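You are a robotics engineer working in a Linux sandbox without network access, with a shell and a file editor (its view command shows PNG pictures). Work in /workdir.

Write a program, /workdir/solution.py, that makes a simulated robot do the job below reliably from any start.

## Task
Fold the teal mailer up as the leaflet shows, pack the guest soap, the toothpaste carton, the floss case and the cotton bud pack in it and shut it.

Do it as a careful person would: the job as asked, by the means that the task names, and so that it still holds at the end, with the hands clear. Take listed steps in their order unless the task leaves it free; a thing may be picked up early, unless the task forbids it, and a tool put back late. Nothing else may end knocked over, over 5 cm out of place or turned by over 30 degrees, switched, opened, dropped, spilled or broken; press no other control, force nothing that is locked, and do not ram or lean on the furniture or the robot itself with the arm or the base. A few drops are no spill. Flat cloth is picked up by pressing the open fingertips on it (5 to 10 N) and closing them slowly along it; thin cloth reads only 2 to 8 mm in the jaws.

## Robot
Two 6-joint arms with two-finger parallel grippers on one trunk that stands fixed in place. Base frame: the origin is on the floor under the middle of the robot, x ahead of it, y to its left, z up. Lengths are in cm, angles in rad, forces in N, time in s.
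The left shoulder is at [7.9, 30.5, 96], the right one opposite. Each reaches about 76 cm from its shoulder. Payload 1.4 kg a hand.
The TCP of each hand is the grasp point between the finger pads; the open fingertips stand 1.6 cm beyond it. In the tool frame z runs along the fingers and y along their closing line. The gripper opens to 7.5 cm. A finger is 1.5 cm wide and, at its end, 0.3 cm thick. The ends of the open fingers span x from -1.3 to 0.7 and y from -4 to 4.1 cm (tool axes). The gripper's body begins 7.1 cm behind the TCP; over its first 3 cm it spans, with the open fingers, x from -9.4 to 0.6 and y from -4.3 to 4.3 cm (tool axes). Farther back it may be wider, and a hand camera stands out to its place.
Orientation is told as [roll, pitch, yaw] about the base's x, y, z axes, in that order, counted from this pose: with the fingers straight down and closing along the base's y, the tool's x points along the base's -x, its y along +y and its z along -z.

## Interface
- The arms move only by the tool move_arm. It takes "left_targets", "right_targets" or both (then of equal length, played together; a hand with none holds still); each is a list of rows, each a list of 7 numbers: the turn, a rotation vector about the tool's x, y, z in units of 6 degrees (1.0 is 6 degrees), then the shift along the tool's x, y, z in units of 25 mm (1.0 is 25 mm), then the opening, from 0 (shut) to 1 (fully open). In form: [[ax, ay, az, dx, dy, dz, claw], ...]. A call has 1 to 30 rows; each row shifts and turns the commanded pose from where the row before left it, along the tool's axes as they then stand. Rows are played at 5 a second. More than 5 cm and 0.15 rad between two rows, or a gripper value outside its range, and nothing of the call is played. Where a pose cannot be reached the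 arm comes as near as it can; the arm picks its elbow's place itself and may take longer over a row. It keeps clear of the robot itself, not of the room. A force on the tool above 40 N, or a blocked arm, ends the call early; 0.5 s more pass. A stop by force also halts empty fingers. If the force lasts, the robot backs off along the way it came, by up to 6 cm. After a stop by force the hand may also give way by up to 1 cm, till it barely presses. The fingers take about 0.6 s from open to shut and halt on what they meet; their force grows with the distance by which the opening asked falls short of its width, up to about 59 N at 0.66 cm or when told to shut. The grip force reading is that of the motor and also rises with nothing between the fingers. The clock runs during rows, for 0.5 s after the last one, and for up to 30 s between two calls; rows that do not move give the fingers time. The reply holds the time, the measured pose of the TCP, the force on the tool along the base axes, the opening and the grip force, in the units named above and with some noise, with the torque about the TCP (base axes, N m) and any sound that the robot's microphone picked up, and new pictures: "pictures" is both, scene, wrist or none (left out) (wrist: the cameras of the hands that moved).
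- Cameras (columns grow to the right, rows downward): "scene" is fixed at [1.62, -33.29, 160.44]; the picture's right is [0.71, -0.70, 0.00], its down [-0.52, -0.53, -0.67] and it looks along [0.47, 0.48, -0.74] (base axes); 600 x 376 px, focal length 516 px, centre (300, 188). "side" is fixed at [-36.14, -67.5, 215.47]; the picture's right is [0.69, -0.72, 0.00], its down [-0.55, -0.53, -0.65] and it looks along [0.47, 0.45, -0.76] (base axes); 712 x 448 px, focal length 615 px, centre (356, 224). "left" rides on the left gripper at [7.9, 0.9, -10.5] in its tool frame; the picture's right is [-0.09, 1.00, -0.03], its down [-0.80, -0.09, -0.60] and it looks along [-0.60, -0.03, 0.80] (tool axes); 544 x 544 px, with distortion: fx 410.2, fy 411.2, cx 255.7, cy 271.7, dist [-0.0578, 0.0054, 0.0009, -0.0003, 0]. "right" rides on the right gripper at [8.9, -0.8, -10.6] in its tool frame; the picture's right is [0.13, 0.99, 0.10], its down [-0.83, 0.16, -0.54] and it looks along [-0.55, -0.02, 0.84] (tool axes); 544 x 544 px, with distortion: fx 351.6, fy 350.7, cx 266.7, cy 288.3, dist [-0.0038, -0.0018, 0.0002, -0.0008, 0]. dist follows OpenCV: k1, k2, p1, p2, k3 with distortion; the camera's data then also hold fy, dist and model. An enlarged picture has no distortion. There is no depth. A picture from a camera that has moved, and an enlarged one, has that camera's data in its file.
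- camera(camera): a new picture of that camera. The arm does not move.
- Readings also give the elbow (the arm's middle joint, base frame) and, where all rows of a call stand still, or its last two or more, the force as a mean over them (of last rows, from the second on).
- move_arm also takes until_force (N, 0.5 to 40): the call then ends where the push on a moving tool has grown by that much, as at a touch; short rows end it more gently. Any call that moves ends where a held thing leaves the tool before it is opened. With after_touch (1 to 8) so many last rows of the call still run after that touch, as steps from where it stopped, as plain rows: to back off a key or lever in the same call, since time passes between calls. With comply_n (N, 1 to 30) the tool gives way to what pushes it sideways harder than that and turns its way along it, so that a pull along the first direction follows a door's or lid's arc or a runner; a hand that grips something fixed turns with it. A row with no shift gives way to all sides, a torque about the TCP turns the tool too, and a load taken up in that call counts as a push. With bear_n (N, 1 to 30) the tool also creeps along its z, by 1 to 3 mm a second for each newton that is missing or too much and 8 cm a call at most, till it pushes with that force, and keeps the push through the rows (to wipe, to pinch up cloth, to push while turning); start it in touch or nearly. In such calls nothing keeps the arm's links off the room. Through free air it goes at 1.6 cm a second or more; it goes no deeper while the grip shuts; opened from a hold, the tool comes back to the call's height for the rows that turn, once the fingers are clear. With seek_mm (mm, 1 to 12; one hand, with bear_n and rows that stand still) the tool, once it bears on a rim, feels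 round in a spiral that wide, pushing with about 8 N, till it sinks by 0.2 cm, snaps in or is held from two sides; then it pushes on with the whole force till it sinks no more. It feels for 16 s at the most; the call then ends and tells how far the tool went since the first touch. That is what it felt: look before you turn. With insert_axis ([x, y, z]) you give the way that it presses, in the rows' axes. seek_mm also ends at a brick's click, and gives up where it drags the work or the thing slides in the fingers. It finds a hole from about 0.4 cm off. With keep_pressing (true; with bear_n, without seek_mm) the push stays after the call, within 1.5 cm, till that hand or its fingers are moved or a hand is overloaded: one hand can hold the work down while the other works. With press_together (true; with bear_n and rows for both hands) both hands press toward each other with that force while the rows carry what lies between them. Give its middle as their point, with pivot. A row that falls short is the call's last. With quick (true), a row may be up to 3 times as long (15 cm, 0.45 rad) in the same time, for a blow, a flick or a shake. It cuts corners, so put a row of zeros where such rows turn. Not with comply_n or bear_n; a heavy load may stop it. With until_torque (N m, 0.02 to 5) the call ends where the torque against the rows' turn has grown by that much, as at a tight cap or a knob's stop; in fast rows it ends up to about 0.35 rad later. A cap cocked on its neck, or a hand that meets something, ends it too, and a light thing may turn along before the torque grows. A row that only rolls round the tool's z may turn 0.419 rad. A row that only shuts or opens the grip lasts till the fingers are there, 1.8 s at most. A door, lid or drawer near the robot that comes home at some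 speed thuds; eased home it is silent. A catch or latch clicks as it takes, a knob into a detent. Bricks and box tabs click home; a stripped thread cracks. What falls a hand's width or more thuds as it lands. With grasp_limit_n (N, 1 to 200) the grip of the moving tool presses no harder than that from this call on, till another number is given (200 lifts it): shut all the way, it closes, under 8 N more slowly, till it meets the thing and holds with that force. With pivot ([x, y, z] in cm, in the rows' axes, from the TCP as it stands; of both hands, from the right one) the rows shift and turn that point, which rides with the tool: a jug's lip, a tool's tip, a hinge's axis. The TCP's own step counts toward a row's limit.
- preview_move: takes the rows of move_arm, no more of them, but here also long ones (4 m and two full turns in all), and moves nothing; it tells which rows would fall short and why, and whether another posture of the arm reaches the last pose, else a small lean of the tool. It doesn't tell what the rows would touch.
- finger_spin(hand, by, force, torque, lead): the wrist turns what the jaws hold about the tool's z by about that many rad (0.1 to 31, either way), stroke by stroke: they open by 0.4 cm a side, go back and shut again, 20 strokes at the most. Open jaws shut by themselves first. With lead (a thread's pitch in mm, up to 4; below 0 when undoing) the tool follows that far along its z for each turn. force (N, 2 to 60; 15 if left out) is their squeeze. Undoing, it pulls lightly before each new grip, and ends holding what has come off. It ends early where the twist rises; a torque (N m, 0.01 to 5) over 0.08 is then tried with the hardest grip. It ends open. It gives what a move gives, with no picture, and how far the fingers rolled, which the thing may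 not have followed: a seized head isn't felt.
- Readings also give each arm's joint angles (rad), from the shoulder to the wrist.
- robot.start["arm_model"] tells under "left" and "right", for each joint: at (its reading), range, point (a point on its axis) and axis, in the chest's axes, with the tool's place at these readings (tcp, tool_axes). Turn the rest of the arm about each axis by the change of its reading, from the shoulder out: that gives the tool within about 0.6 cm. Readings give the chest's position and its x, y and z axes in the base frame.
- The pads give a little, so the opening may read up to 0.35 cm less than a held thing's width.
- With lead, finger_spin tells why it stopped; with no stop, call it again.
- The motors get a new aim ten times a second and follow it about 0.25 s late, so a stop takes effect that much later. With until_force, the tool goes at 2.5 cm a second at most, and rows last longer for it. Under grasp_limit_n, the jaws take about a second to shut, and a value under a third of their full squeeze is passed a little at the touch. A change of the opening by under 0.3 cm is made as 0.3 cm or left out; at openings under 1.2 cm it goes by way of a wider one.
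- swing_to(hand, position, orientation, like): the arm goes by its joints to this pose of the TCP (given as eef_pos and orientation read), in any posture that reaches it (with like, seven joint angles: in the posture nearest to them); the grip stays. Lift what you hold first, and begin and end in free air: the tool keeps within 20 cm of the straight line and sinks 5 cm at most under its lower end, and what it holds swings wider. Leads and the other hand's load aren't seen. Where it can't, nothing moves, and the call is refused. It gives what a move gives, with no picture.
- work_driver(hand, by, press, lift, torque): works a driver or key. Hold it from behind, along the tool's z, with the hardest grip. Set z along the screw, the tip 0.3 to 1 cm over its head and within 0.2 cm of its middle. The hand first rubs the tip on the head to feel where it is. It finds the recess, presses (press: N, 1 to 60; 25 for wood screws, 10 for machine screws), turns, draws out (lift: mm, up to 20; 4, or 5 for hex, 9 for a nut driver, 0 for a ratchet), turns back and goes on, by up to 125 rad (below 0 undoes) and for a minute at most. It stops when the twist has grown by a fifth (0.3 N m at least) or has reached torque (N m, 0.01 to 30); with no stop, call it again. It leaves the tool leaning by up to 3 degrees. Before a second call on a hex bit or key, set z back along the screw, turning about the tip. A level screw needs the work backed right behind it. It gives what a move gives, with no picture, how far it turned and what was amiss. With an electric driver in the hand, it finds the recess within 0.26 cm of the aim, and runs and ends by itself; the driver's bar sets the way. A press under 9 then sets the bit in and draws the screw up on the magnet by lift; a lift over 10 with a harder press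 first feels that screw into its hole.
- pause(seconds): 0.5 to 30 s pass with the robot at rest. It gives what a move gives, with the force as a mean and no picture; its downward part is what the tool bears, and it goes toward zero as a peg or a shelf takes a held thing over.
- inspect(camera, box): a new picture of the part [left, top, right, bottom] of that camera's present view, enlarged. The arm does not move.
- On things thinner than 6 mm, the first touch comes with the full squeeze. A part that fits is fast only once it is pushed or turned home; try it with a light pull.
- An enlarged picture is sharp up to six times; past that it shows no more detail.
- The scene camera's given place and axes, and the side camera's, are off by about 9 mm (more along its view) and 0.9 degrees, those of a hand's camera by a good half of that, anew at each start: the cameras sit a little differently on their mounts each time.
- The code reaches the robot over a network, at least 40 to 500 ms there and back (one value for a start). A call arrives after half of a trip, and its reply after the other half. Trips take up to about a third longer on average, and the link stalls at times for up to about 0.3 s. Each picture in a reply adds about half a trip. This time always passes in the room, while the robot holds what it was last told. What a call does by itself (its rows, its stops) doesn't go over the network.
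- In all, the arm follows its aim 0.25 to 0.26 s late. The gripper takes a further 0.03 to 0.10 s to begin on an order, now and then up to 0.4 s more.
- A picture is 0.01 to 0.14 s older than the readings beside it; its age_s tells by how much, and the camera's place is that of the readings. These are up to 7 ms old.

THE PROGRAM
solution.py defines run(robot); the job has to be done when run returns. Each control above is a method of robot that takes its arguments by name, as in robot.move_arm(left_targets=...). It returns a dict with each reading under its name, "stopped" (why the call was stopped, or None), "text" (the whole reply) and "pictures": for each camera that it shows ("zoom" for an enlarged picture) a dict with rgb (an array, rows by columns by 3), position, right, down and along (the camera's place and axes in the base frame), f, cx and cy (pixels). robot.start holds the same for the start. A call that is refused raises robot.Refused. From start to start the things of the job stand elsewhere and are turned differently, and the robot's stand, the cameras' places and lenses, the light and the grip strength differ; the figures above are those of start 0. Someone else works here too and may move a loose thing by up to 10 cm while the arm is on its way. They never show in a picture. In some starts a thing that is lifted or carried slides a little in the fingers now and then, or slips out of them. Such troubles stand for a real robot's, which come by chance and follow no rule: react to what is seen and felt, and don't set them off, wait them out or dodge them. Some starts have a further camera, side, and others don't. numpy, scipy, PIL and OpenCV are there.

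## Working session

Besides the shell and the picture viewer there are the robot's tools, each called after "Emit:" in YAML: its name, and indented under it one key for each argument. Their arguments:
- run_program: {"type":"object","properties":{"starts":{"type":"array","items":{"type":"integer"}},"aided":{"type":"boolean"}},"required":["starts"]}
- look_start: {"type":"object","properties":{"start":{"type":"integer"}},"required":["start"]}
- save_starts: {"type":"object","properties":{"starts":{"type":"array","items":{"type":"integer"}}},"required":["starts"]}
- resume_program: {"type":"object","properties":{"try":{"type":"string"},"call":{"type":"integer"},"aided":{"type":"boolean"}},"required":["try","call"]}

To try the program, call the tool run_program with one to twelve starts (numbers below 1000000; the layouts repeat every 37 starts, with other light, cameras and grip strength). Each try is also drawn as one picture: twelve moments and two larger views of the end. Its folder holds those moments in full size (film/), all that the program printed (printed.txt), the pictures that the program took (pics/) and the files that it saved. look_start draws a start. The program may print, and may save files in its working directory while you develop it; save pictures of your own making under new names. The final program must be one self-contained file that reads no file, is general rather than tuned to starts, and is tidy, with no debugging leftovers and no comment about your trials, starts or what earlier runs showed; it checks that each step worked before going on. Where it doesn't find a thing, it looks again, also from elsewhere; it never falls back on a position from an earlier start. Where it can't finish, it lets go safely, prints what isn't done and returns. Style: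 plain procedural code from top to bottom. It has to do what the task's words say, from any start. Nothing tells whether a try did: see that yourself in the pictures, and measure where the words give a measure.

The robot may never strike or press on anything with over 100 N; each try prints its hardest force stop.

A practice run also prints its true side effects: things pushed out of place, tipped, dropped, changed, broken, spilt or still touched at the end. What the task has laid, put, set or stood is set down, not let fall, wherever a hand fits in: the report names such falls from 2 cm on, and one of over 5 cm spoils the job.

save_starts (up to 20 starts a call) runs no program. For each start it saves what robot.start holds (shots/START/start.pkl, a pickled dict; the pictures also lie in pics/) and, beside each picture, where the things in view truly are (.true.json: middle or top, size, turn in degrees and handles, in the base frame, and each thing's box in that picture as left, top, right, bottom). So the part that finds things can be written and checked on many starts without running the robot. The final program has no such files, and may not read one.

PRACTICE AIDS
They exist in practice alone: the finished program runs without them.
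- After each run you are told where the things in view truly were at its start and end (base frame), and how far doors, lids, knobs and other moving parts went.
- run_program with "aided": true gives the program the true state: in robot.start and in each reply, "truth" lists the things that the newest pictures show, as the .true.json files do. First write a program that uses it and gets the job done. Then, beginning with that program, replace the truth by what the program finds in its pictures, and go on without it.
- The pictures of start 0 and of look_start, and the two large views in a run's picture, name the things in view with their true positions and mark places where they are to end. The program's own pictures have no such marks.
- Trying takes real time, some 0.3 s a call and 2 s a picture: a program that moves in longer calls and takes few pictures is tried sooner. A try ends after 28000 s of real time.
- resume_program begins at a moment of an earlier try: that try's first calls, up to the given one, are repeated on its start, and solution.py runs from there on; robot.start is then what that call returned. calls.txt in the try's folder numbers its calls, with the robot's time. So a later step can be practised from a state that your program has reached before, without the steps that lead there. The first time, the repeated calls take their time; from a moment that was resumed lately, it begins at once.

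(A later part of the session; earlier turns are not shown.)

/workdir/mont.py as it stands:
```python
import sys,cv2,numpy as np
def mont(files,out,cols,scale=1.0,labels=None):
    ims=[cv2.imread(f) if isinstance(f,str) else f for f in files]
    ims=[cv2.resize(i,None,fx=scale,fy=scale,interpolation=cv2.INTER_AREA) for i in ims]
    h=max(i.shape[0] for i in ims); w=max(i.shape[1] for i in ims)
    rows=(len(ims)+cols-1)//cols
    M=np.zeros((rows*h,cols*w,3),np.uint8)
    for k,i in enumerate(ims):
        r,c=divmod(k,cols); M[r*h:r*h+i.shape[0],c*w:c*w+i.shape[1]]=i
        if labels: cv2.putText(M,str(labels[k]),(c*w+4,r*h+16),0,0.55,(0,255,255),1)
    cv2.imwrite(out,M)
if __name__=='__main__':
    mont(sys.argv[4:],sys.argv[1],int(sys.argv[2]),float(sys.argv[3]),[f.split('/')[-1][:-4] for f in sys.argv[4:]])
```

```bash
cd /workdir; cat src/70_touch.py src/80_walls.py src/82_sides.py
```

```text
# ---------------------------------------------------------------- working on the mailer with a fingertip

CREASE_MOMENT = 1.0  # N cm that a centimetre of crease resists with


def at(x, y, z):
    """The point at x, y of the mailer's frame and z above the table."""
    return apply(S.box, (x, y, z - HALF))


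def bearing_of(v):
    return math.degrees(math.atan2(v[1], v[0]))


def stance(side, facing, lean=0.0, toward=0.0):
    """A tool's axes, with the headings counted in the mailer's frame; mirrored for side -1."""
    return S.box[:3, :3] @ tool((0, 0, 0), 90 + side * (facing - 90), lean, 90 + side * (toward - 90))[:3, :3]


def flat_on(hand, place, push, lean):
    """A tool's axes with the flat of its fingers toward a push, leaning into it."""
    toward = bearing_of(push)
    return tool(place, toward + 90 * np.sign(wrap(bearing_of(place - S.arm[hand].points[0]) - toward)), lean, toward)[:3, :3]


def placed(R, place, point=TIP):
    return pose(R, place - R @ point)


def tip_of(hand, point=TIP):
    return apply(where(hand), point)


class Hinge:
    """A place on a panel's crease, and directions about it."""

    def __init__(self, name, along=0.0):
        panel = PANELS[name]
        parent = panel_poses(S.box, S.angles)[panel.parent]
        axis = np.abs(cross(UP, panel.way))
        self.centre = apply(parent, panel.crease + along * axis)
        self.flat, self.normal = parent[:3, :3] @ panel.way, parent[:3, 2]
        self.length = ((panel.outline - panel.crease[:2]) @ panel.way[:2]).max()
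        self.moment = CREASE_MOMENT * np.ptp(panel.outline @ axis[:2])

    def out(self, angle):
        return math.cos(math.radians(angle)) * self.flat + math.sin(math.radians(angle)) * self.normal

    def spot(self, angle, radius, inside=-0.35):
        return self.centre + radius * self.out(angle) + inside * self.out(angle + 90)

    def polar(self, place, low=-90):
        a, b = (place - self.centre) @ self.flat, (place - self.centre) @ self.normal
        return math.hypot(a, b), (math.degrees(math.atan2(b, a)) - low) % 360 + low


def swung(hinge, angle):
    return pose(p=hinge.centre) @ pose(turn(cross(hinge.flat, hinge.normal), angle)) @ pose(p=-hinge.centre)


def span(begin, end, step=12.0):
    return np.linspace(begin, end, 1 + max(1, math.ceil(abs(end - begin) / step)))[1:]


def pin(hand, R, place, force):
    """Hold the mailer down with shut fingertips."""
    T = placed(R, place)
    reach(hand, shifted(T, UP), 0.0)
    go(hand, T, bearing_on(hand, T, -force * UP), pace=0.8)
    S.pin = SimpleNamespace(hand=hand, pose=T, force=force)


def braced(push):
    """The aim of the pinning hand that takes its share of a sideways push."""
    return bearing_on(S.pin.hand, S.pin.pose, -S.pin.force * UP - 0.5 * push * (1, 1, 0))


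def unpin():
    hand, T = S.pin.hand, where(S.pin.hand)
    go(hand, bearing_on(hand, T, -0.6 * S.pin.force * UP), bearing_on(hand, T, -4 * UP), shifted(T, 1.5 * UP), pace=3.5)
    withdraw(hand, 5)


def prise(hand, hinge, length, push, top, creases=1):
    """Press a pad against a flat panel's edge, lift it by friction and turn it on to the angle top."""
    R = flat_on(hand, hinge.spot(0, length), -hinge.flat, 11)
    pad = np.array([TIP[0], 2.3 * np.sign(R[:, 1] @ hinge.flat), TIP[2]])

    def aim(place, force):
        return bearing_on(hand, placed(R, place, pad), force, pad)

    edge = hinge.spot(0, length, -HALF)
    reach(hand, placed(R, edge + 1.3 * hinge.flat + UP, pad), 0.6, 3)
    go(hand, aim(edge + 1.3 * hinge.flat, -3 * UP), aim(edge, -3 * UP - 3 * hinge.flat), pace=0.4, rest=1)
    length = min(length + 0.3, hinge.polar(tip_of(hand, pad))[0])
    follow({hand: [aim(hinge.spot(0, length, -HALF), -3 * UP - push * hinge.flat)], S.pin.hand: [braced(-push * hinge.flat)]}, pace=0.6)
    angle, extra, held = 0.0, 0.0, True
    for _ in range(30):
        step = 4 if angle < 20 else 7
        lift = hinge.moment / length * np.interp(angle / creases, (0, 13, 25), (0.6, 1.35, 1.1))
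        press = min(push, 3 + lift / math.tan(math.radians(max(1, angle - 12))))
        go(hand, aim(hinge.spot(angle + step, length, 0), (lift + extra) * hinge.out(angle + 90) - press * hinge.out(angle + step / 2)), pace=0.06 * step)
        before, (radius, angle) = angle, hinge.polar(tip_of(hand, pad))
        note(f' {angle:.0f}/{radius:.1f}', end='')
        held = radius > 0.9 * length - 0.6
        extra += np.clip(0.15 * (step - 0.5 - (angle - before)), -0.8, 0.6) * 6 / length
        if angle > top or not held:
            break
    note('   prise', round(extra, 1))
    lowered = [aim(hinge.spot(a, length, 0), -hinge.out(a)) for a in span(angle, 0.4 * angle)] if held else []
    follow({hand: lowered + [placed(R, hinge.spot(0.4 * angle, length, 0) + 1.5 * hinge.flat + UP, pad)],
            S.pin.hand: [braced(0 * UP)]}, pace=0.8)
    withdraw(hand, 3)


def pushing(hand, hinge, R, angle, radius, share, inside=-0.35, steep=0.0):
    """The aim of a fingertip that bears on a panel's outer face with a share of what its crease resists with."""
    place = hinge.spot(angle, radius, inside)
    r, a = hinge.polar(place)
    return bearing_on(hand, placed(R, place), share * hinge.moment / r * (hinge.out(a + 90) - steep * hinge.out(a)))


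def pushed_angle(hand, hinge, inside=-0.35):
    radius, angle = hinge.polar(tip_of(hand))
    return angle - math.degrees(math.asin(np.clip(inside / radius, -1, 1)))


def slip_under(hand, hinge, R, angle, length):
    """Slide the shut fingertips under a panel's raised edge."""
    height = max(0.0, (length - 2) * math.sin(math.radians(angle)) - 1.0)
    edge, down = length * math.cos(math.radians(angle)), 2.5 * (height == 0) * UP
    reach(hand, placed(R, hinge.spot(0, edge + 1.4, height + 1)), 0.0, 2)
    go(hand, *[bearing_on(hand, placed(R, hinge.spot(0, r, height)), -down) for r in (edge + 1.4, edge - 1.6)], pace=0.5)


def press_on(hand, hinge, R, goal, radius, share, most, seconds):
    """Bear harder on a panel until it has come to an angle, and keep it there while the crease sets."""
    for _ in range(24):
        now = pushed_angle(hand, hinge)
        note(f' {share:.1f}/{now:.0f}/{hinge.polar(tip_of(hand))[0]:.1f}', end='')
        if seconds <= 0 or hinge.polar(tip_of(hand))[0] < 0.6 * radius:
            break
        if now > goal + 1.5 or now < goal - 1.5 and share < most:
            share = min(most, share + np.sign(goal - now) * np.clip(0.06 * abs(goal - now), 0.25, 0.6))
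            go(hand, pushing(hand, hinge, R, np.clip(now, goal - 12, goal), radius, share, steep=0.25), pace=0.7, rest=1)
        if now > goal - 1.5 or share >= most:
            call("pause", seconds=2)
            seconds -= 2.5
    note()




# ---------------------------------------------------------------- the front and back walls
# The blank lies across the robot for these steps, with one hand on either end of it.

def ends():
    """The hands at the blank's front and at its back, and the side of it that is nearer to the robot."""
    return ("left", "right", 1) if S.box[0, 0] < 0 else ("right", "left", -1)


def lift_edge(hand, name, along):
    for attempt in range(5):
        if S.angles[name] > 5.5:
            return
        hinge = Hinge(name, along)
        prise(hand, hinge, hinge.length, 14 + attempt, 27)
        look('prised')
    raise Failed(f"the {name}'s edge does not come up")


def raise_front_edge():
    front, back, near = ends()
    pin(back, stance(near, 210, 40, -90), at(3 * near, 1, 0.45), 23)
    lift_edge(front, "front", 4 * near)
    unpin()
    travel(back, park_joints(back))


def crease_flap():
    front, back, near = ends()
    pin(front, stance(near, 150, 42, 90), at(2 * near, 15, 0.45), 23)
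    look('pinned')
    lift_edge(back, "flap", 2 * near)
    hinge, angle = Hinge("flap", 2 * near), S.angles["flap"]
    R = flat_on(back, hinge.spot(0, 4), -hinge.flat, 48)
    slip_under(back, hinge, R, angle, hinge.length)
    go(back, *[pushing(back, hinge, R, a, 4.1, 1.1) for a in span(angle, 132)], pace=0.7, rest=1)
    press_on(back, hinge, R, 134, 4.1, 1.1, 4, 2)
    look('over')
    go(back, *[pushing(back, hinge, R, a, 4.1, 0) for a in span(130, 50)], pace=1.2)
    unpin()


def fold_back():
    front, back, near = ends()
    pin(front, stance(near, 180, 32, 90), at(3 * near, -2.5, 0.45), 20)
    for _ in range(5):
        look('back?')
        hinge, angle = Hinge("back", 3 * near), S.angles["back"]
        R = flat_on(back, hinge.spot(0, 18), -hinge.flat, 45)
        if angle > 40:
            break
        root = Hinge("flap", 3 * near)
        slope = hinge.polar(root.centre)[1]
        if slope < 7:
            T = placed(flat_on(back, root.centre, -hinge.flat, 90 - S.angles["flap"] - slope), root.spot(S.angles["flap"], 2.0, 0))
            way = [swung(hinge, a) @ T for a in np.linspace(0, 40, 6)]
            reach(back, T, 0.4)
            set_grip(back, 0.0, grasp_limit_n=20)
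            go(back, *way, pace=1.5, rest=2)
            go(back, *way[-2:1:-1], pace=1.5)
            set_grip(back, 0.4, grasp_limit_n=200)
            withdraw(back, 6)
        else:
            reach(back, placed(R, hinge.spot(slope - 6, 19.5, 0)), 0.0, 2)
            go(back, placed(R, hinge.spot(max(1, slope - 9), 16, 0)), pace=1)
            go(back, *[pushing(back, hinge, R, a, 16, 1.1) for a in span(slope, 108)], pace=1.5, rest=1)
            go(back, *[pushing(back, hinge, R, a, 16, 0) for a in span(104, 42)], pace=2.5)
    else:
        raise Failed("the back wall does not come up")

    def axes(a):
        return flat_on(back, hinge.spot(0, 6), -hinge.flat, np.interp(a, (55, 100), (68, 45)))

    go(back, placed(axes(angle), hinge.spot(angle, 11, -3.5)), placed(axes(angle), hinge.spot(angle, 4.9, -0.8)), pace=1.5)
    go(back, *[pushing(back, hinge, axes(a), a, 4.9, np.interp(a, (angle, 95, 110), (0.3, 1.2, 2.4))) for a in span(angle, 136)], pace=0.7, rest=1)
    press_on(back, hinge, R, 147, 4.8, 2.4, 6, 15)
    look('over')
    go(back, *[pushing(back, hinge, R, a, 4.9, 0) for a in span(140, 70)], pace=1.2)
    withdraw(back)
    unpin()


def fold_front():
    front, back, near = ends()
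    travel(front, park_joints(front))
    look('back')
    pin(back, stance(near, 185, 20, 190), at(5.5 * near, 1.0, 0.45), 23)
    look('pinned')
    hinge, angle = Hinge("front", 2.5 * near), S.angles["front"]
    R = flat_on(front, hinge.spot(0, 4), -hinge.flat, 48)
    slip_under(front, hinge, R, angle, hinge.length)
    go(front, *[pushing(front, hinge, R, a, 4.7, 1.1) for a in span(angle, 136)], pace=0.7, rest=1)
    press_on(front, hinge, R, 147, 4.7, 1.1, 5, 15)
    look('over')
    go(front, *[pushing(front, hinge, R, a, 4.7, 0) for a in span(140, 70)], pace=1.2)
    withdraw(front)
    unpin()


# ---------------------------------------------------------------- the ears and the side walls
# The mailer faces the robot from here on, so each hand has one side of it.

def hold_floor(hand):
    side = S.arm[hand].side
    pin(hand, stance(side, 80, 35, 55), at(-5 * side, 0, 0.45), 14)


def fold_ear(hand, wall, hold=0):
    name, side = f"{hand} {wall} ear", -S.arm[hand].side
    hinge, angle = Hinge(name, 7.6 if wall == "back" else -7.6), S.angles[name]
    stances = ((90, 140), (50, 40), (180, 105)) if wall == "back" else ((170, 165), (40, 28), (145, 200))

    def axes(a):
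        return stance(side, *[np.interp(a, (0, 160), pair) for pair in stances])

    def aim(a, share):
        return pushing(hand, hinge, axes(a), a, 4.5, share, -0.55)

    reach(hand, placed(axes(angle), hinge.spot(angle, 4.5, -2.0)), 0.0, 4)
    go(hand, aim(angle - 5, 0), *[aim(a, 1.1) for a in span(angle, 172)], pace=0.7, rest=4)
    for _ in range(hold): call("pause", seconds=30)
    cheat('over', cam=hand)
    go(hand, *[aim(a, 0) for a in span(170, 70)], pace=1.2)
    withdraw(hand, 5)


def square_wall(hand, wall):
    """Set a wall upright by its ear."""
    side, end, before = -S.arm[hand].side, 1 if wall == "back" else -1, S.angles[wall]
    hinge, T = Hinge(wall), placed(stance(side, 90, 35 + 10 * end, 90), at(9.85 * side, 2.2 * end, 3.2))
    reach(hand, shifted(T, apply(swung(hinge, before - 90), T[:3, 3]) - T[:3, 3]), 0.4, 5)
    set_grip(hand, 0.0, grasp_limit_n=8)
    go(hand, shifted(T, apply(swung(hinge, 8), T[:3, 3]) - T[:3, 3]), pace=0.4, rest=2)
    cheat('squaring', cam=hand)
    go(hand, where(hand))
    set_grip(hand, 0.4, grasp_limit_n=200)
    withdraw(hand, 6)


def rolling(hand, turned):
    """Aim and opening of a hand whose inner pad has turned the inner wall so far, while its outer pad backs the outer wall."""
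    side = -S.arm[hand].side
    hinge = Hinge(hand + " outer", np.interp(turned, (150, 230), (-0.3, 0.4)))
    outer = min(90, turned - 20)
    rim = outer + np.interp(turned - outer, (20, 60, 125), (8, 35, 96))
    radius = np.interp(turned, (30, 70, 185, 238), (4.5, 2.8, 2.8, 5.3))
    place = hinge.spot(turned, radius, -HALF) + 6.09 * hinge.out(outer) + 0.68 * hinge.out(rim)
    lean, forward = np.interp(turned, (110, 180, 225, 240), (48, 30, 10, 0)), np.interp(turned, (60, 150, 230), (0, 20, 30))
    R = S.box[:3, :3] @ turn((0, side, 0), lean) @ tool((0, 0, 0), 90, forward, 90)[:3, :3]
    gap = (np.interp(turned, (112, 130, 170, 195), (2.0, 1.2, 1.0, HALF)) + (hinge.centre - place) @ hinge.flat) / math.cos(math.radians(lean))
    gap = min(gap, 7.5) if turned > 112 else np.interp(turned, (75, 108), (0, 5.2))
    pad = np.array([TIP[0], side * gap / 2, TIP[2]])
    force = np.interp(turned, (100, 118, 200, 238), (1.4, 4.0, 4.0, 1.0)) * hinge.out(turned + 90) - np.interp(turned, (180, 210, 238), (0, 3, 1)) * hinge.flat
    return bearing_on(hand, placed(R, place, pad), force, pad), gap / 7.5


def roll_wall(hand):
    """Raise a side wall, roll it over the ears and squeeze its tabs across the floor into their slots."""
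    side = -S.arm[hand].side
    edge = apply(panel_poses(S.box, S.angles)[hand + " inner"], (23.2 * side, 0, 0))
    hinge = Hinge(hand + " outer", -0.3)
    radius, angle = hinge.polar(edge)
    slip_under(hand, hinge, stance(side, 90, 48, 180), angle, radius)
    aims, openings = zip(*[rolling(hand, a) for a in span(30, 240, 8)])
    go(hand, *aims, grip=openings, pace=0.8, rest=1)
    look('rolled')
    R = stance(side, 90, 30, 90)
    for squeeze in (12, 24, 36, 200, 200):
        go(hand, placed(R, at((10.48 - min(width(hand), 2.8) / 2) * side, 0.4, 1.2)), grip=0.0, rest=2, grasp_limit_n=squeeze)
        note('   squeeze', squeeze, width(hand))
        if width(hand) < 1.1:
            break
    T = placed(R, at(10.05 * side, 0.4, 1.2))
    go(hand, T, grasp_limit_n=5, rest=1)
    go(hand, bearing_on(hand, T, -8 * UP), pace=0.7, rest=2)
    look('down')
    go(hand, where(hand))
    set_grip(hand, 0.4, grasp_limit_n=200)
    withdraw(hand, 7)


def press_rim(hand):
    side = -S.arm[hand].side
    T = placed(stance(side, 180, 20, 90), at(9.65 * side, 0, 6.6))
    reach(hand, shifted(T, UP), 0.0, 2)
    go(hand, T, bearing_on(hand, T, -4 * UP), pace=0.5, rest=1)
    for force in (8, 12, 16, 20):
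        go(hand, bearing_on(hand, T, -force * UP), pace=0.7, rest=1)
        show(hand); cheat(force, cam=hand)
    go(hand, bearing_on(hand, T, -10 * UP), T, shifted(T, 2 * UP), pace=1)
```

```bash
cd /workdir; cat src/90_dev.py dev/lib.py dev/off.py; cat dev/x36.py
```

```text
# ---------------------------------------------------------------- dev harness
import pickle, base64, zlib, traceback, os
np.set_printoptions(precision=2, suppress=True, linewidth=200)
DEV = SimpleNamespace(n=0, log=[], snaps={})
SHORT = {'front wall': 'front', 'back wall': 'back', 'tuck flap': 'flap', 'lid': 'lid'}
for _s in ('left ', 'right '):
    SHORT.update({_s + a: _s + b for a, b in (('front ear', 'front ear'), ('back ear', 'back ear'), ('outer wall', 'outer'), ('wall top', 'rim'), ('inner wall', 'inner'), ('lid wing', 'wing'))})
def _slim(o):
    if isinstance(o, dict): return {k: (np.zeros(v.shape, np.uint8) if k == 'rgb' else _slim(v)) for k, v in o.items()}
    if isinstance(o, SimpleNamespace): return SimpleNamespace(**_slim(vars(o)))
    if isinstance(o, list): return [_slim(v) for v in o]
    return o
def state(): return _slim({k: v for k, v in vars(S).items() if k != 'robot'})
def call(name, **arguments):
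    DEV.n += 1
    reply = getattr(S.robot, name)(**arguments)
    if "left_eef_pos" in reply:
        S.reply, S.balls = reply, {}
        if reply['stopped'] or any('reach' in k for k in reply): print('  !!', DEV.n, reply['stopped'], [str(reply[k])[:200] for k in reply if 'reach' in k])
        extra = [f'{k}: {reply[k]}' for k in reply if any(w in k for w in ('sound', 'hear', 'microphone'))]
        if extra: print('  ~~', DEV.n, extra)
    S.clicks = getattr(S, 'clicks', 0) + str(reply.get('heard')).count('click')
    e = dict(n=DEV.n, name=name, reply=reply if not reply.get('pictures') else dict(reply), last={k: v for k, v in S.reply.items() if k != 'pictures'}, aim={h: a.aim_joints for h, a in S.arm.items()})
    if reply.get('pictures'):
        e['state'] = {k: v for k, v in state().items() if k != 'reply'}
        e['reply']['pictures'] = {c: dict(p, rgb=None, png=cv2.imencode('.png', p['rgb'])[1]) for c, p in reply['pictures'].items()}
    DEV.log.append(e); DEV.last = reply
    return reply
def mark(tag):
    DEV.snaps[tag] = (DEV.n, zlib.compress(pickle.dumps(state())))
    print(f'== {tag}: call {DEV.n} t={S.reply["time_s"]}')
def truth(r=None):
    r = r or DEV.last
    t = r.get('truth') or []
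    m = [x for x in t if x['name'] == 'teal mailer']
    return (m[0] if m else None), {SHORT[x['name'][12:]]: x['now'] for x in t if 'now' in x}
def peek(tag='', cam='scene', at=None, size=26, only=None):
    if cam in S.fixed:
        fx = S.fixed[cam]; p = fx.picture; H, W = p['rgb'].shape[:2]
        c = apply(S.box, (0, 3, 3) if at is None else at)
        u = project(p, fx.pose, c); r = p['f'] * size / np.linalg.norm(c - fx.pose[:3, 3])
        box = [int(max(0, u[0] - r)), int(max(0, u[1] - r * H / W)), int(min(W, u[0] + r)), int(min(H, u[1] + r * H / W))]
        r = call('inspect', camera=cam, box=box)
    else: r = call('camera', camera=cam)
    m, a = truth(r); DEV.log[-1]['tag'] = tag
    print(f'[{DEV.n}] {tag}', m and (m['centre'], m['yaw'], m['tilt']), brief({k: v for k, v in a.items() if abs(v - S.angles.get(k, 0)) > 0.6 or k in (only or ())}))
    return m, a
def show(hand, tag=''):
    T, A = where(hand), aimed(hand); t = apply(T, TIP)
    print(f'   {tag} {hand[0]} tip', apply(inv(S.box), t) + [0, 0, HALF], 'lag', S.box[:3, :3].T @ (t - apply(A, TIP)), np.degrees(rotvec(T[:3, :3] @ A[:3, :3].T)), 'F', S.box[:3, :3].T @ S.reply[hand + '_ft_force'], 'w', width(hand))
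def run(robot):
    try:
        if RESUME:
            DEV.n = RESUME[0]; vars(S).update(pickle.loads(zlib.decompress(base64.b64decode(RESUME[1])))); S.robot = robot
            if 'left_eef_pos' in robot.start: S.reply = robot.start
            DEV.last = robot.start
            S.balls = {}; S.held = getattr(S, 'held', None)
            if not hasattr(S, 'angles'): S.angles = {}
        main(robot)
    except Exception:
        print(traceback.format_exc()[-1500:])
    finally:
        pickle.dump(DEV.log, open('log.pkl', 'wb')); pickle.dump(DEV.snaps, open('snaps.pkl', 'wb'))
def P(x, y, z): return apply(S.box, (x, y, z - HALF))
def V(x, y, z): return S.box[:3, :3] @ np.array([x, y, z], float)
def mt(x, y, z, facing, lean=0, toward=0, point=TIP):
    y0 = yaw_of(S.box); return tool(P(x, y, z), facing + y0, lean, toward + y0, point)
def cheat(tag='', at=None, size=22, cam=None, only=None):
    cam = cam or max(S.fixed, key=lambda c: seen_share(c, apply(S.box, (0, 3, 3) if at is None else at)))
    m, a = peek(tag, cam, at, size, only)
    if m:
        if not hasattr(S, 'gauge'): S.gauge = S.box[:3, 3] - m['centre']
        S.box = upright(m['centre'][0] + S.gauge[0], m['centre'][1] + S.gauge[1], S.box[2, 3], m['yaw'])
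    S.angles.update(a); return a
def seen_share(c, X):
    b = np.vstack([arm_balls(h, S.arm[h].aim_joints, S.arm[h].grip) for h in HANDS]); e = S.fixed[c].pose[:3, 3]
    pts = X + np.array([(i, j, 0) for i in (-8, 0, 8) for j in (-8, 0, 8)]); d = pts - e; d /= np.linalg.norm(d, axis=1)[:, None]
    v = b[:, :3] - e; t = v @ d.T
    return (np.sqrt(np.maximum((v * v).sum(1)[:, None] - t * t, 0)) > b[:, 3:]).all(0).sum()
def clear(hand, tag=''):
    arm = S.arm[hand]; q = motor_angles(hand); b = arm_balls(hand, q, arm.grip)
    g = panel_gaps(b[2 * len(FINGER_BALLS):], panel_poses(S.box, S.angles)); k = min(g, key=g.get)
    print(f'   {tag} {hand[0]} body-{k} {g[k]:.1f} mate {gaps(hand, q, arm.grip)[1]:.1f} room {solve(arm, aimed(hand), q)[1]:.2f}')
def brief(a): return ' '.join(f"{k.replace('right ', 'R').replace('left ', 'L').replace(' ear', 'E')}={v:.1f}" for k, v in sorted(a.items()))
def look(tag='', at=None, size=22): return cheat(tag, at, size)
def force(hand): return S.box[:3, :3].T @ S.reply[hand + '_ft_force']
def carry(target):
    for _ in range(4):
        if abs(wrap(yaw_of(target) - yaw_of(S.box))) < 7 and np.linalg.norm((target[:3, 3] - S.box[:3, 3])[:2]) < 2.5: return
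        best = None
        for hand in HANDS:
            for sign in (1, -1):
                hinge = Hinge('flap', 0); a = S.angles['flap']; z, y = -hinge.out(a), sign * hinge.out(a + 90)
                G = placed(np.c_[cross(y, z), y, z], hinge.spot(a, 2.8, 0)); rel = inv(S.box) @ G
                q, room = posture(hand, G @ pose(p=(0, 0, -5))); share = 0
                if room < 0.1 or gaps(hand, q, 0.5)[4] < 0.5: continue
                for t in np.linspace(0, 1, 11):
                    q, room = solve(S.arm[hand], blend(S.box, target, t) @ rel, q)
                    if room < 0.15 or gaps(hand, q, 0)[4] < 0.5: break
                    share = t
                print('   option', hand, sign, share)
                if best is None or share > best[0]: best = share, hand, rel
        share, hand, rel = best
        park(other(hand)); reach(hand, S.box @ rel, 0.5); set_grip(hand, 0.0, grasp_limit_n=20); print('w', width(hand))
        way = [blend(S.box, target, t) for t in np.linspace(0, share, 9)]
        go(hand, *[shifted(T @ rel, 0.6 * UP) for T in way], way[-1] @ rel, pace=1.2, rest=2); S.box = way[-1]
        set_grip(hand, 0.5, grasp_limit_n=200); withdraw(hand); look('carried')
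def note(*a, **k): print(*a, **k)
import sys,glob,pickle,zlib,itertools
RESUME=None
exec(''.join(open(f).read() for f in sorted(glob.glob('/workdir/src/*.py')))+open('/workdir/dev/lib.py').read())
def load(run,tag):
    d=glob.glob(f'/workdir/runs/{run}*')[0]; n,b=pickle.load(open(d+'/snaps.pkl','rb'))[tag]; vars(S).update(pickle.loads(zlib.decompress(b))); S.balls={}
def score(hand,T,states,skip=('floor',),grip=0.0,mate=None):
    q,room=posture(hand,T)
    if room<0: return -9,room,''
    b=arm_balls(hand,q,grip); best=(99,'')
    nf=2*len(FINGER_BALLS)
    for a in states:
        P_=panel_poses(S.box,a)
        g=panel_gaps(b[:-6],{k:v for k,v in P_.items() if k not in skip}); g.update({k+'*':v for k,v in panel_gaps(b[nf:-6],{k:v for k,v in P_.items() if k in skip}).items()})
        k=min(g,key=g.get)
        if g[k]<best[0]: best=(g[k],k)
    t=(b[nf:,2]-b[nf:,3]).min()-S.table
    if t<best[0]: best=(t,'table')
    t=body_gap(b[:-6])
    if t<best[0]: best=(t,'trunk')
    if mate is not None:
        t=min(ball_gap(b,m) for m in mate)
        if t<best[0]: best=(t,'mate')
    return best[0],room,best[1]
def search(hand,tips,states,skip=('floor',),facings=range(0,360,20),leans=(0,15,25,35,45),towards=range(0,360,30),top=8,**k):
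    out=[]
    for tip in tips:
        for f in facings:
            for l in leans:
                for t in (towards if l else (0,)):
                    g,room,w=score(hand,mt(*tip,f,l,t),states,skip,**k)
                    if room>0.15: out.append((round(float(g),1),round(float(room),2),w,tip,f,l,t))
    out.sort(reverse=True)
    for o in out[:top]: print(o)
def mates(hand,poses,grip=0.0): return [arm_balls(hand,posture(hand,T)[0],grip) for T in poses]
def sc(hand,T,states,**k):
    g,r,w=score(hand,T,states,**k); return f'{g:.1f}/{r:.2f}/{w}'
def sweep(hand,name,along,radius,axes,angles,A,mate=None,extra=lambda a:{}):
    out=[]
    for a in angles:
        S.angles=dict(A); S.angles[name]=a; S.angles.update(extra(a)); h=Hinge(name,along); T=placed(axes(a),h.spot(a,radius,-0.6))
        g,r,w=score(hand,T,[S.angles],skip=(name,),mate=mate); q=posture(hand,T)[0]
        own=panel_gaps(arm_balls(hand,q,0)[:2*len(FINGER_BALLS)],panel_poses(S.box,S.angles))[name]
        out.append(f'{a}:{g:.1f}{w.replace("right ","").replace("left ","L")}/{r:.1f}/{own:.1f}')
    print(' '.join(out))
def hold_front(hand):
    side = S.arm[hand].side
    def grip(): return placed(stance(side, 0, 20, 0), at(-3 * side, -5.9, 2.0))
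    reach(hand, grip(), 0.35, 6); set_grip(hand, 0.0, grasp_limit_n=30); print('w', width(hand))
    S.box = upright(41, 0, S.box[2, 3], -90)
    go(hand, shifted(grip(), 0.3 * UP), grip(), pace=0.7, rest=1)
    go(hand, bearing_on(hand, grip(), -12 * UP), pace=0.7, rest=1)
def fold_wing(hand, top):
    name, side = hand + ' wing', -S.arm[hand].side
    angle, lid = S.angles[name], S.angles['lid']
    def hinge(a):
        S.angles['lid'] = lid + np.interp(a, (0, 12, 60, 90, 150), (0, 12, 12, 4, -11)); h = Hinge(name, 17.8); S.angles['lid'] = lid
        return h
    def axes(a): return stance(side, *[np.interp(a, (40, 165), pair) for pair in ((135, 60), (60, 60), (180, 133))])
    def aim(a, share): return pushing(hand, hinge(a), axes(a), a, 4.3, share, -0.6)
    first = [aim(angle - 5, 0), *[aim(a, 1.1) for a in span(angle, 90)]]
    second = [aim(a, 1.1) for a in span(90, top)]
    third = [aim(a, 0) for a in span(top, 62)]
    reach(hand, placed(axes(angle), hinge(angle).spot(angle, 4.3, -2.2)), 0.0, 3)
    go(hand, *first, pace=0.7, rest=1)
    go(hand, *second, pace=0.7, rest=4); cheat('over', cam=hand)
    go(hand, *third, pace=1.2)
    withdraw(hand, 5)

def main(robot):
    hand, o = 'right', 'left'
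    hold_front(o); look('held', (0, 5, 10), 16)
    fold_wing(hand, 178); cheat('', cam=hand)
    go(o, where(o)); set_grip(o, 0.35, grasp_limit_n=200); withdraw(o, 6); look('free', (0, 5, 10), 16)
    mark('free')
    pin(o, stance(1, 90, 52, 0), at(-10.0, 0, 6.45), 15); look('pinned', (0, 0, 8), 16); show(o); mark('pinned')
    way = [(S.angles['lid'], 52), (-12, 68), (0, 82), (15, 95), (30, 102), (45, 109), (54, 114), (62, 112), (70, 106)]
    def aim(th, ph, share, inside=-0.5):
        keep = dict(S.angles); S.angles.update(lid=th, flap=ph); h = Hinge('flap', 0); S.angles = keep
        R = stance(1, *[np.interp(th + ph, (60, 160), p) for p in zip((160, 50, 175), (180, 55, 105))])
        return bearing_on(hand, placed(R, h.spot(ph, 3.6, inside)), -share * h.moment / 3.6 / math.sin(math.radians(ph)) * h.flat)
    reach(hand, aim(*way[0], 0, -2), 0.0, 3); go(hand, aim(*way[0], 0), pace=0.7)
    for w in way[1:]:
        go(hand, aim(*w, 1.1), pace=0.7, rest=1); look(str(w), (0, 0, 8), 16); cheat('', cam=hand); h = Hinge('flap', 0); print('   r', np.round(h.polar(tip_of(hand)), 1), force(hand))
    mark('tucked')
    go(hand, where(hand), shifted(where(hand), V(0, -2.5, 1)), pace=0.5); look('released', (0, 0, 8), 16); cheat('', cam=hand)
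    call('pause', seconds=10); cheat('', cam=hand); mark('released')
```

```bash
cd /workdir; cat runs/063*/printed.txt | cut -c1-220; cat dev/x42.py; cat dev/x38.py; cat dev/pics.py; ls runs/063*
```

```text
== staged: call 225 t=423.4
[229] pinned ([40.8, 0.3, 73.6], -90.0, 0) 
[234] over ([40.8, 0.3, 73.6], -90.0, 0) back=74.3 RbackE=171.0
[237] back ([40.8, 0.3, 73.6], -90.0, 0) RbackE=91.9
[238]  ([40.8, 0.3, 73.6], -90.0, 0) 
[244] over ([41.4, 0.6, 73.6], -87.0, 0) front=74.5 RfrontE=172.0
[247] front ([41.4, 0.6, 73.6], -87.0, 0) RfrontE=103.6
[248]  ([41.4, 0.6, 73.6], -87.0, 0) 
[256] pinned ([41.4, 0.7, 73.6], -87.0, 0) front=76.1 RfrontE=91.0
[265] over ([41.5, 0.7, 73.6], -87.0, 0) back=69.5 LbackE=172.0
[268] back ([41.5, 0.7, 73.6], -87.0, 0) LbackE=103.6
[269]  ([41.5, 0.7, 73.6], -87.0, 0) 
[274] over ([41.5, 0.7, 73.6], -87.0, 0) front=78.8 LfrontE=172.0
[277] front ([41.5, 0.7, 73.6], -87.0, 0) LfrontE=92.7
[278]  ([41.5, 0.7, 73.6], -87.0, 0) 
[279] ears ([41.5, 0.7, 73.6], -87.0, 0) 
== ears: call 279 t=682.4
[284] squaring ([41.5, 0.6, 73.6], -87.0, 0) back=74.1 LbackE=92.3
[288] squared ([41.5, 0.6, 73.6], -87.0, 0) 
[293] squaring ([41.5, 0.6, 73.6], -87.0, 0) front=91.6 LfrontE=90.5
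[297] squared ([41.5, 0.6, 73.6], -87.0, 0) front=86.6
== squared: call 297 t=709.7
 3/6.4 5/6.4 7/6.5 9/6.5 12/6.5 15/6.5 18/6.5 23/6.5 30/6.5 38/6.5   prise 0.4
[314] prised ([41.5, 0.6, 73.6], -87.0, 0) Linner=7.6 Lrim=-0.8
[315]  ([41.5, 0.6, 73.6], -87.0, 0) 
== prised: call 315 t=733.0
[321] rolled ([41.5, 0.6, 73.6], -87.0, 0) LfrontE=97.3 Linner=106.5 Louter=90.7 Lrim=32.6
   squeeze 12 3.78
   squeeze 24 3.48
   squeeze 36 3.1
   squeeze 200 2.16
   squeeze 200 1.0
[329] down ([41.6, 0.5, 73.6], -88.0, 0) back=80.8 LbackE=89.9 LfrontE=90.0 Linner=121.6 Lrim=48.0
[333] out ([41.5, 0.5, 73.6], -87.0, 0) LbackE=88.8 Linner=81.4 Louter=83.3 Lrim=31.6
== out: call 333 t=765.2
def main(robot):
    g = S.gauge; T = tool((45 + g[0], 27.2 + g[1], S.table + 0.4), -3); reach('left', T, 0.7); set_grip('left', 0, grasp_limit_n=6)
    T2 = tool((45, 48, S.table + 0.4), 0); go('left', shifted(T, 3 * UP), shifted(T2, 3 * UP), T2, pace=1.5); set_grip('left', 0.7, grasp_limit_n=200); withdraw('left', 10); mark('staged')
    holds = [0, 1, 4, 0]
    for hand in ('right', 'left'):
        hold_floor(other(hand)); look('pinned')
        for wall in ('back', 'front'):
            fold_ear(hand, wall, holds.pop(0)); look(wall); cheat('', cam=hand)
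        if hand == 'right': travel(hand, park_joints(hand)); unpin(); travel(other(hand), park_joints(other(hand)))
    look('ears'); mark('ears')
    for wall in ('back', 'front'):
        square_wall(hand, wall); look('squared')
    mark('squared')
    prise(hand, Hinge(hand + ' rim', 0), 6.74, 10, 36, 2); look('prised'); cheat('', cam=hand); mark('prised')
    roll_wall(hand); look('out'); mark('out')
def hold_front(hand):
    side = S.arm[hand].side
    def grip(): return placed(stance(side, 0, 20, 0), at(-3 * side, -5.9, 2.0))
    reach(hand, grip(), 0.35, 6); set_grip(hand, 0.0, grasp_limit_n=30); print('w', width(hand))
    S.box = upright(41, 0, S.box[2, 3], -90)
    go(hand, shifted(grip(), 0.3 * UP), grip(), pace=0.7, rest=1)
    go(hand, bearing_on(hand, grip(), -12 * UP), pace=0.7, rest=1)
def fold_wing(hand, top):
    name, side = hand + ' wing', -S.arm[hand].side
    angle, lid = S.angles[name], S.angles['lid']
    def hinge(a):
        S.angles['lid'] = lid + np.interp(a, (0, 12, 60, 90, 150), (0, 12, 12, 4, -11)); h = Hinge(name, 17.8); S.angles['lid'] = lid
        return h
    def axes(a): return stance(side, *[np.interp(a, (40, 165), pair) for pair in ((135, 60), (60, 60), (180, 133))])
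    def aim(a, share): return pushing(hand, hinge(a), axes(a), a, 4.3, share, -0.6)
    first = [aim(angle - 5, 0), *[aim(a, 1.1) for a in span(angle, 90)]]
    second = [aim(a, 1.1) for a in span(90, top)]
    third = [aim(a, 0) for a in span(top, 62)]
    reach(hand, placed(axes(angle), hinge(angle).spot(angle, 4.3, -2.2)), 0.0, 3)
    go(hand, *first, pace=0.7, rest=1)
    go(hand, *second, pace=0.7, rest=4); cheat('over', cam=hand)
    go(hand, *third, pace=1.2)
    withdraw(hand, 5)


def main(robot):
    fold_back(); fold_front(); look('front'); mark('front')
    for h in HANDS: travel(h, park_joints(h))
    carry(upright(41.5, 0, S.box[2, 3], -90))
    for h in HANDS: travel(h, park_joints(h))
    look('C'); mark('C')
    for hand in ('right', 'left'):
        hold_floor(other(hand)); look('pinned')
        for wall in ('back', 'front'):
            fold_ear(hand, wall); look(wall); cheat('', cam=hand)
        travel(hand, park_joints(hand))
        if hand == 'right': unpin(); travel(other(hand), park_joints(other(hand)))
    look('ears'); mark('ears')
    for hand in ('left', 'right'):
        if hand == 'right': hold_floor(other(hand)); look('pinned')
        for wall in ('back', 'front'):
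            if S.angles[wall] < 85: square_wall(hand, wall); look('squared')
        prise(hand, Hinge(hand + ' rim', 0), 6.74, 10, 36, 2); look('prised'); cheat('', cam=hand)
        roll_wall(hand); look('out'); press_rim(hand); look('pressed')
        travel(hand, park_joints(hand)); unpin(); travel(other(hand), park_joints(other(hand))); look('end'); mark(hand + 'side')
    for hand in ('right', 'left'):
        o = other(hand)
        hold_front(o); look('held', (0, 5, 10), 16)
        fold_wing(hand, 178); cheat('', cam=hand)
        travel(hand, park_joints(hand))
        go(o, where(o)); set_grip(o, 0.35, grasp_limit_n=200); withdraw(o, 6); look('free', (0, 5, 10), 16)
        travel(o, park_joints(o))
    look('end'); mark('wings')
import sys,glob,pickle,cv2,numpy as np
sys.path.insert(0,'/workdir')
from mont import mont
d=sorted(glob.glob(f'/workdir/runs/{sys.argv[1]}*'))[-1]; L=pickle.load(open(d+'/log.pkl','rb'))
cols=int(sys.argv[2]) if len(sys.argv)>2 else 4; sc=float(sys.argv[3]) if len(sys.argv)>3 else 0.7
sel=[int(a) for a in sys.argv[4:]]
ims=[];lab=[]
for e in L:
    for c,p in (e['reply'].get('pictures') or {}).items():
        if len(sel)==2 and not sel[0]<=e['n']<=sel[1]: continue
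        if len(sel) not in(0,2) and e['n'] not in sel: continue
        if not sel and 'tag' not in e: continue
        im=cv2.imdecode(p['png'],1)[...,::-1].astype(np.float32); im=np.clip(im*min(2.2,215/np.percentile(im,98)),0,255).astype(np.uint8)
        ims.append(np.ascontiguousarray(im)); lab.append(f"{e['n']} {e.get('tag',c)}")
mont(ims,'/workdir/m.png',cols,sc,lab)
calls.txt
film
film.png
log.pkl
pics
printed.txt
snaps.pkl
solution.py
```

View /workdir/start0/pics/000_scene.png

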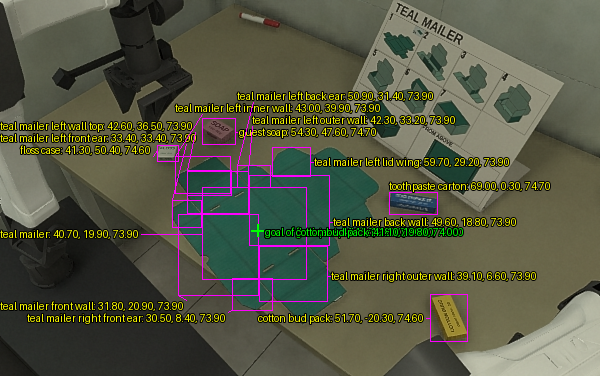

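```bash
cd /workdir; python3 dev/pics.py 063 4 0.7 277 333
```

```text
(no output)
```

View /workdir/m.png

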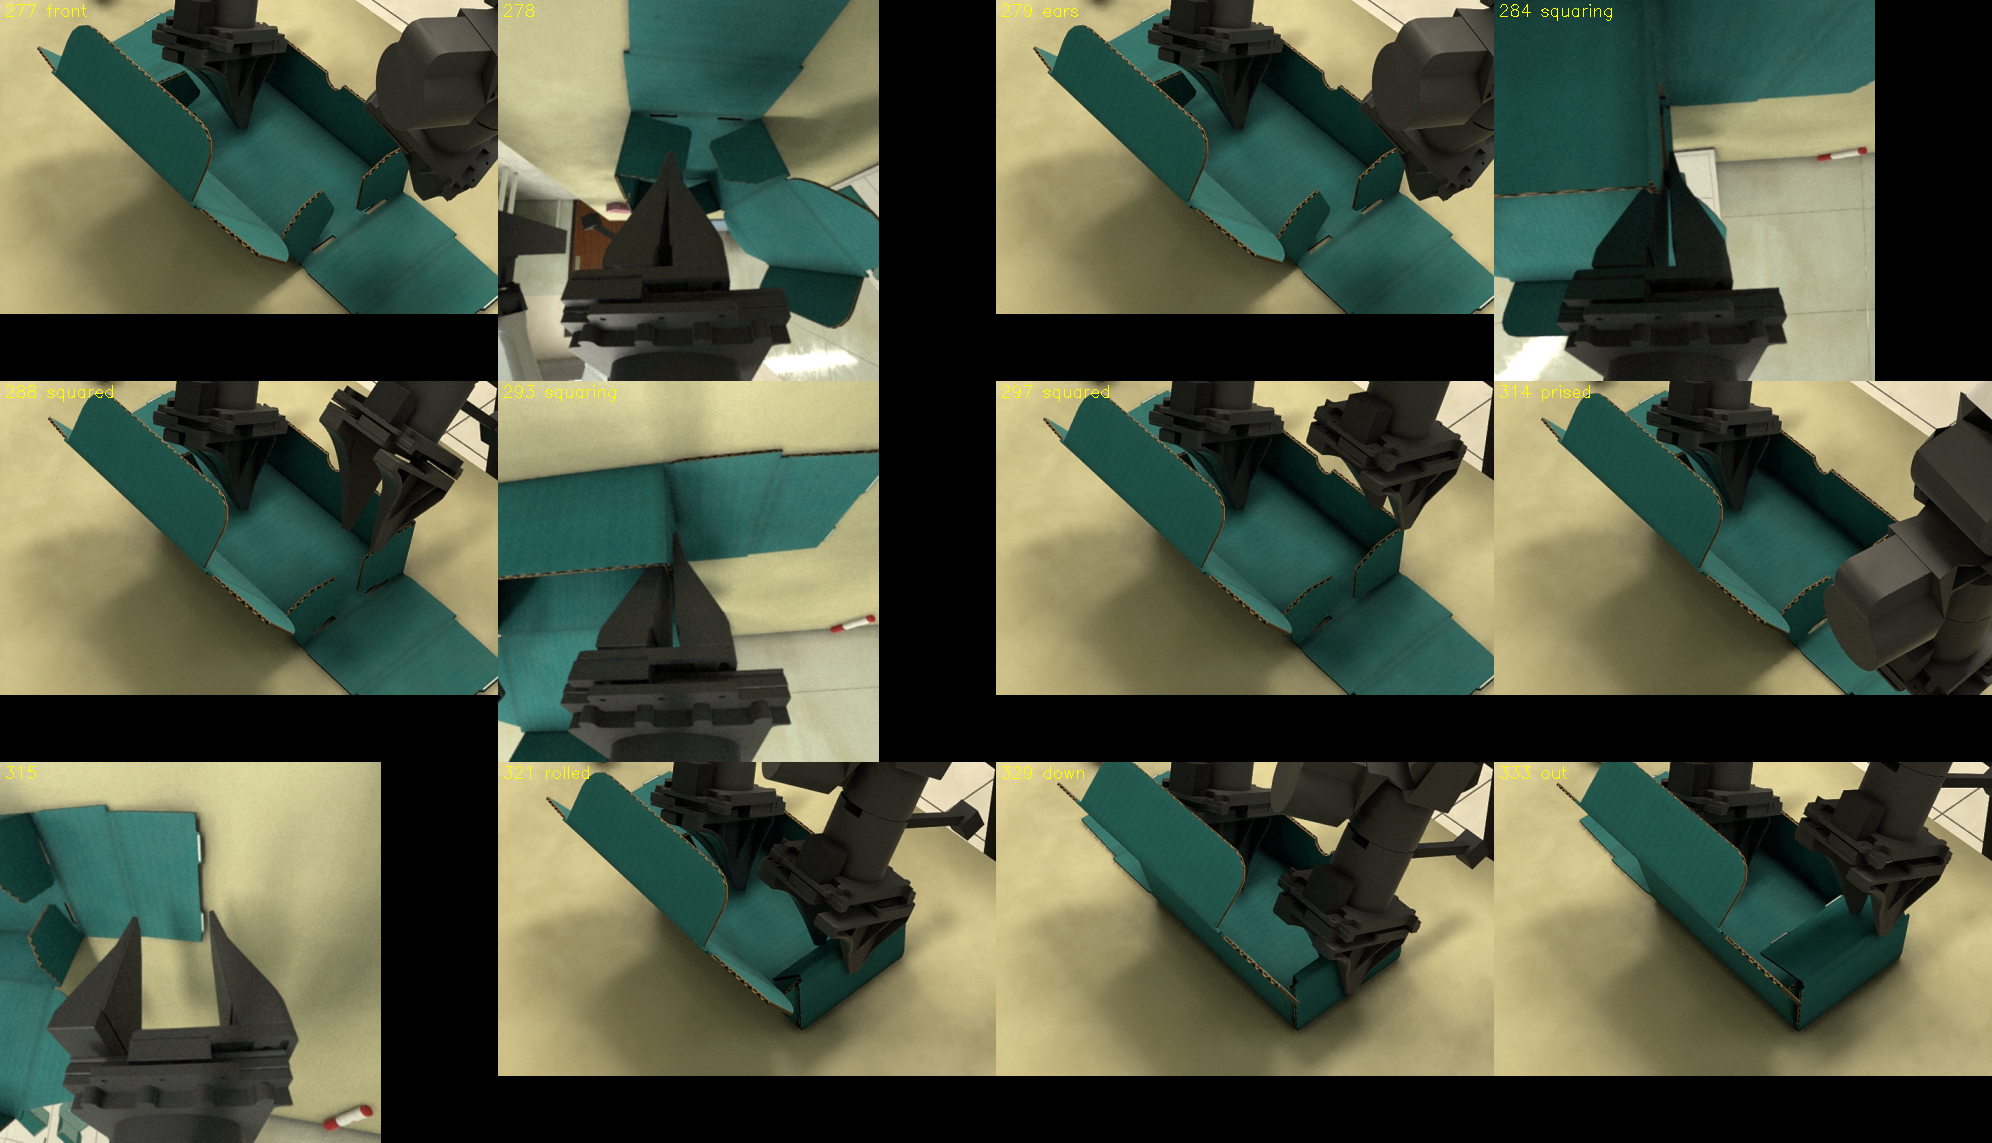

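```bash
cd /workdir; cat dev/trace.py; python3 dev/trace.py 063 left 280 297; grep -n "/4\.\|over\|back" runs/059*/printed.txt | cut -c1-250 | head -20
```

```text
import sys,glob,pickle,numpy as np
exec(''.join(open(f).read() for f in sorted(glob.glob('/workdir/src/[0-8]*.py'))))
np.set_printoptions(precision=2,suppress=True,linewidth=200)
d=sorted(glob.glob(f'/workdir/runs/{sys.argv[1]}*'))[-1]; L=pickle.load(open(d+'/log.pkl','rb'))
h=sys.argv[2]; a,b=int(sys.argv[3]),int(sys.argv[4])
sts=[e for e in L if 'state' in e]
for e in L:
    if not a<=e['n']<=b or e['name']!='move_arm': continue
    st=([x for x in sts if x['n']<=e['n']] or sts)[-1 if any(x['n']<=e['n'] for x in sts) else 0]['state']; arm=st['arm'][h]; r=e['last']; B=st['box']
    q=solve_chain(arm,read_pose(r,h),np.array(r[h+'_joint angles'])[JOINTS])[0]
    T,A=true_pose(arm,q),true_pose(arm,e['aim'][h]); t=apply(T,TIP)
    print(e['n'],r['time_s'],'tip',apply(inv(B),t)+[0,0,HALF],'lag',B[:3,:3].T@(t-apply(A,TIP)),'F',B[:3,:3].T@r[h+'_ft_force'],'w',r[h+'_gripper_width'],'dq',np.degrees(q-e['aim'][h]))
280 686.3 tip [-9.85  0.49  8.46] lag [-0.01  0.07  0.27] F [-1.    0.05 -0.1 ] w 3.0 dq [-0.08 -0.32 -0.45  0.86 -0.09 -0.32]
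281 687.6 tip [-9.94  3.71  4.72] lag [-0.09 -0.25  0.06] F [-1.29 -1.63  0.7 ] w 3.0 dq [ 0.3  -0.28 -0.13  1.19  0.65  0.48]
282 690.8 tip [-10.01   3.93   4.79] lag [-0.17 -0.03  0.13] F [-1.26 -1.04  1.7 ] w 0.27 dq [ 0.06 -0.26  0.11  0.27  0.57  0.  ]
283 693.4 tip [-9.75  3.46  4.57] lag [0.09 1.78 2.09] F [-1.23 -0.54  4.1 ] w 0.27 dq [-0.27 -1.51 -1.   -1.31  2.61 -0.97]
285 694.5 tip [-9.86  3.53  4.66] lag [-0.11  0.06  0.09] F [-0.5  -0.07 -0.6 ] w 0.27 dq [-0.01 -0.08  0.07 -0.09  0.38 -0.06]
286 695.7 tip [-9.85  3.51  4.65] lag [-0.1   0.04  0.08] F [ 0.02  0.3  -1.  ] w 2.97 dq [ 0.02 -0.08  0.09 -0.11  0.4  -0.03]
287 697.3 tip [-9.57 -0.97  8.46] lag [ 0.15  0.08 -0.1 ] F [ 0.75  0.86 -2.4 ] w 2.97 dq [ 0.11  0.39 -0.08 -0.53  0.05  0.04]
289 699.4 tip [-9.71 -5.25  8.36] lag [ 0.13 -0.02  0.14] F [-0.91 -0.15  0.2 ] w 2.97 dq [ 0.46 -0.34  0.28 -0.35  0.63  0.26]
290 700.8 tip [-9.8  -3.32  3.81] lag [ 0.05 -0.21  0.11] F [-0.26 -1.19  1.8 ] w 2.97 dq [ 0.5  -0.29  0.12  0.43  0.71  0.83]
291 703.9 tip [-10.12  -3.29   3.79] lag [-0.28 -0.18  0.09] F [-0.35 -0.98  1.1 ] w 0.27 dq [ 0.21 -0.21 -0.05  0.97  0.84  0.17]
292 705.9 tip [-10.15  -2.32   3.05] lag [-0.31 -0.73  0.3 ] F [-0.6  -1.97  1.9 ] w 0.27 dq [ 0.37 -0.81  0.07  2.33  0.31  0.13]
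294 706.9 tip [-10.2   -2.35   3.06] lag [-0.05 -0.04  0.  ] F [-2.69 -1.56 -0.5 ] w 0.27 dq [ 0.02 -0.03  0.02  0.16  0.15  0.26]
295 708.1 tip [-10.14  -2.37   3.07] lag [ 0.01 -0.06  0.01] F [-0.4  -0.08  0.5 ] w 2.97 dq [ 0.12 -0.02 -0.03  0.22  0.18  0.35]
296 709.7 tip [-9.94 -4.75  8.37] lag [ 0.07  0.05 -0.18] F [-0.61 -0.27  0.9 ] w 2.97 dq [ 0.01  0.36 -0.04 -0.32 -0.07  0.09]
1:[134] back? ([40.5, 6.6, 73.6], -174.0, 0) 
2:[142] back? ([40.5, 6.6, 73.6], -174.0, 0) back=9.7
3:[148] back? ([40.5, 6.6, 73.6], -174.0, 0) back=44.3
5:[166] over ([40.5, 6.6, 73.6], -175.0, 0) back=146.1 flap=69.1 LbackE=-27.3 lid=-38.3 RbackE=-27.3
6:[172] back ([40.5, 6.6, 73.6], -175.0, 0) back=84.5 flap=70.8 LbackE=-12.9 lid=-15.6 RbackE=-12.9
8: 1.1/135/4.7 1.7/136/4.7 2.3/139/4.6 2.8/142/4.6 3.1/145/4.5 3.3/146/4.5 3.3/146/4.5 3.3/146/4.5 3.3/146/4.5 3.3/147/4.5 3.3/147/4.5 3.3/147/4.5
9:[192] over ([40.6, 6.4, 73.6], -175.0, 0) front=144.4 LfrontE=-22.4 RfrontE=-22.4
14:[208] carried ([41.1, 1.2, 73.6], -108.0, 0) back=84.5 LfrontE=-9.9
23:[230] back ([40.9, 0.3, 73.6], -90.0, 0) back=75.4 RbackE=82.1
28:[254] back ([41.6, 0.7, 73.6], -86.0, 0) back=73.5 LbackE=83.1
34:[270] squared ([41.6, 0.7, 73.6], -86.0, 0) back=82.9 Lwing=-1.0
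39:[300] rolled ([41.6, 0.6, 73.6], -86.0, 0) back=80.9 LbackE=83.8 LfrontE=86.0 Linner=16.8 Lrim=-1.3
42:[305] down ([41.6, 0.5, 73.6], -86.0, 0) back=80.3 front=91.5 LbackE=73.4 LfrontE=88.5
43:[309] out ([41.6, 0.5, 73.6], -86.0, 0) front=86.6 LbackE=65.3 LfrontE=81.2
48:[328] squared ([41.6, 0.5, 73.6], -86.0, 0) back=83.6
52:[353] rolled ([41.6, 0.5, 73.6], -86.0, 0) front=85.5 RbackE=89.3 RfrontE=89.3 Rinner=68.2 Router=88.6 Rrim=85.4
58:[368] pressed ([41.7, 0.5, 73.6], -86.0, 0) RbackE=86.7 RfrontE=87.6 Rinner=70.2 Router=72.4 Rrim=45.9
62:[379] held ([40.7, 0.2, 73.6], -89.0, 0) back=81.9 front=89.2 RbackE=82.0 RfrontE=86.1
63:[384] over ([41.3, 1.2, 73.6], -84.0, 0) front=88.2 lid=-14.8 Rrim=46.2 Rwing=74.5
64:[387]  ([40.7, 0.8, 73.6], -88.0, 0) back=85.2 front=89.2 Rwing=38.5
```

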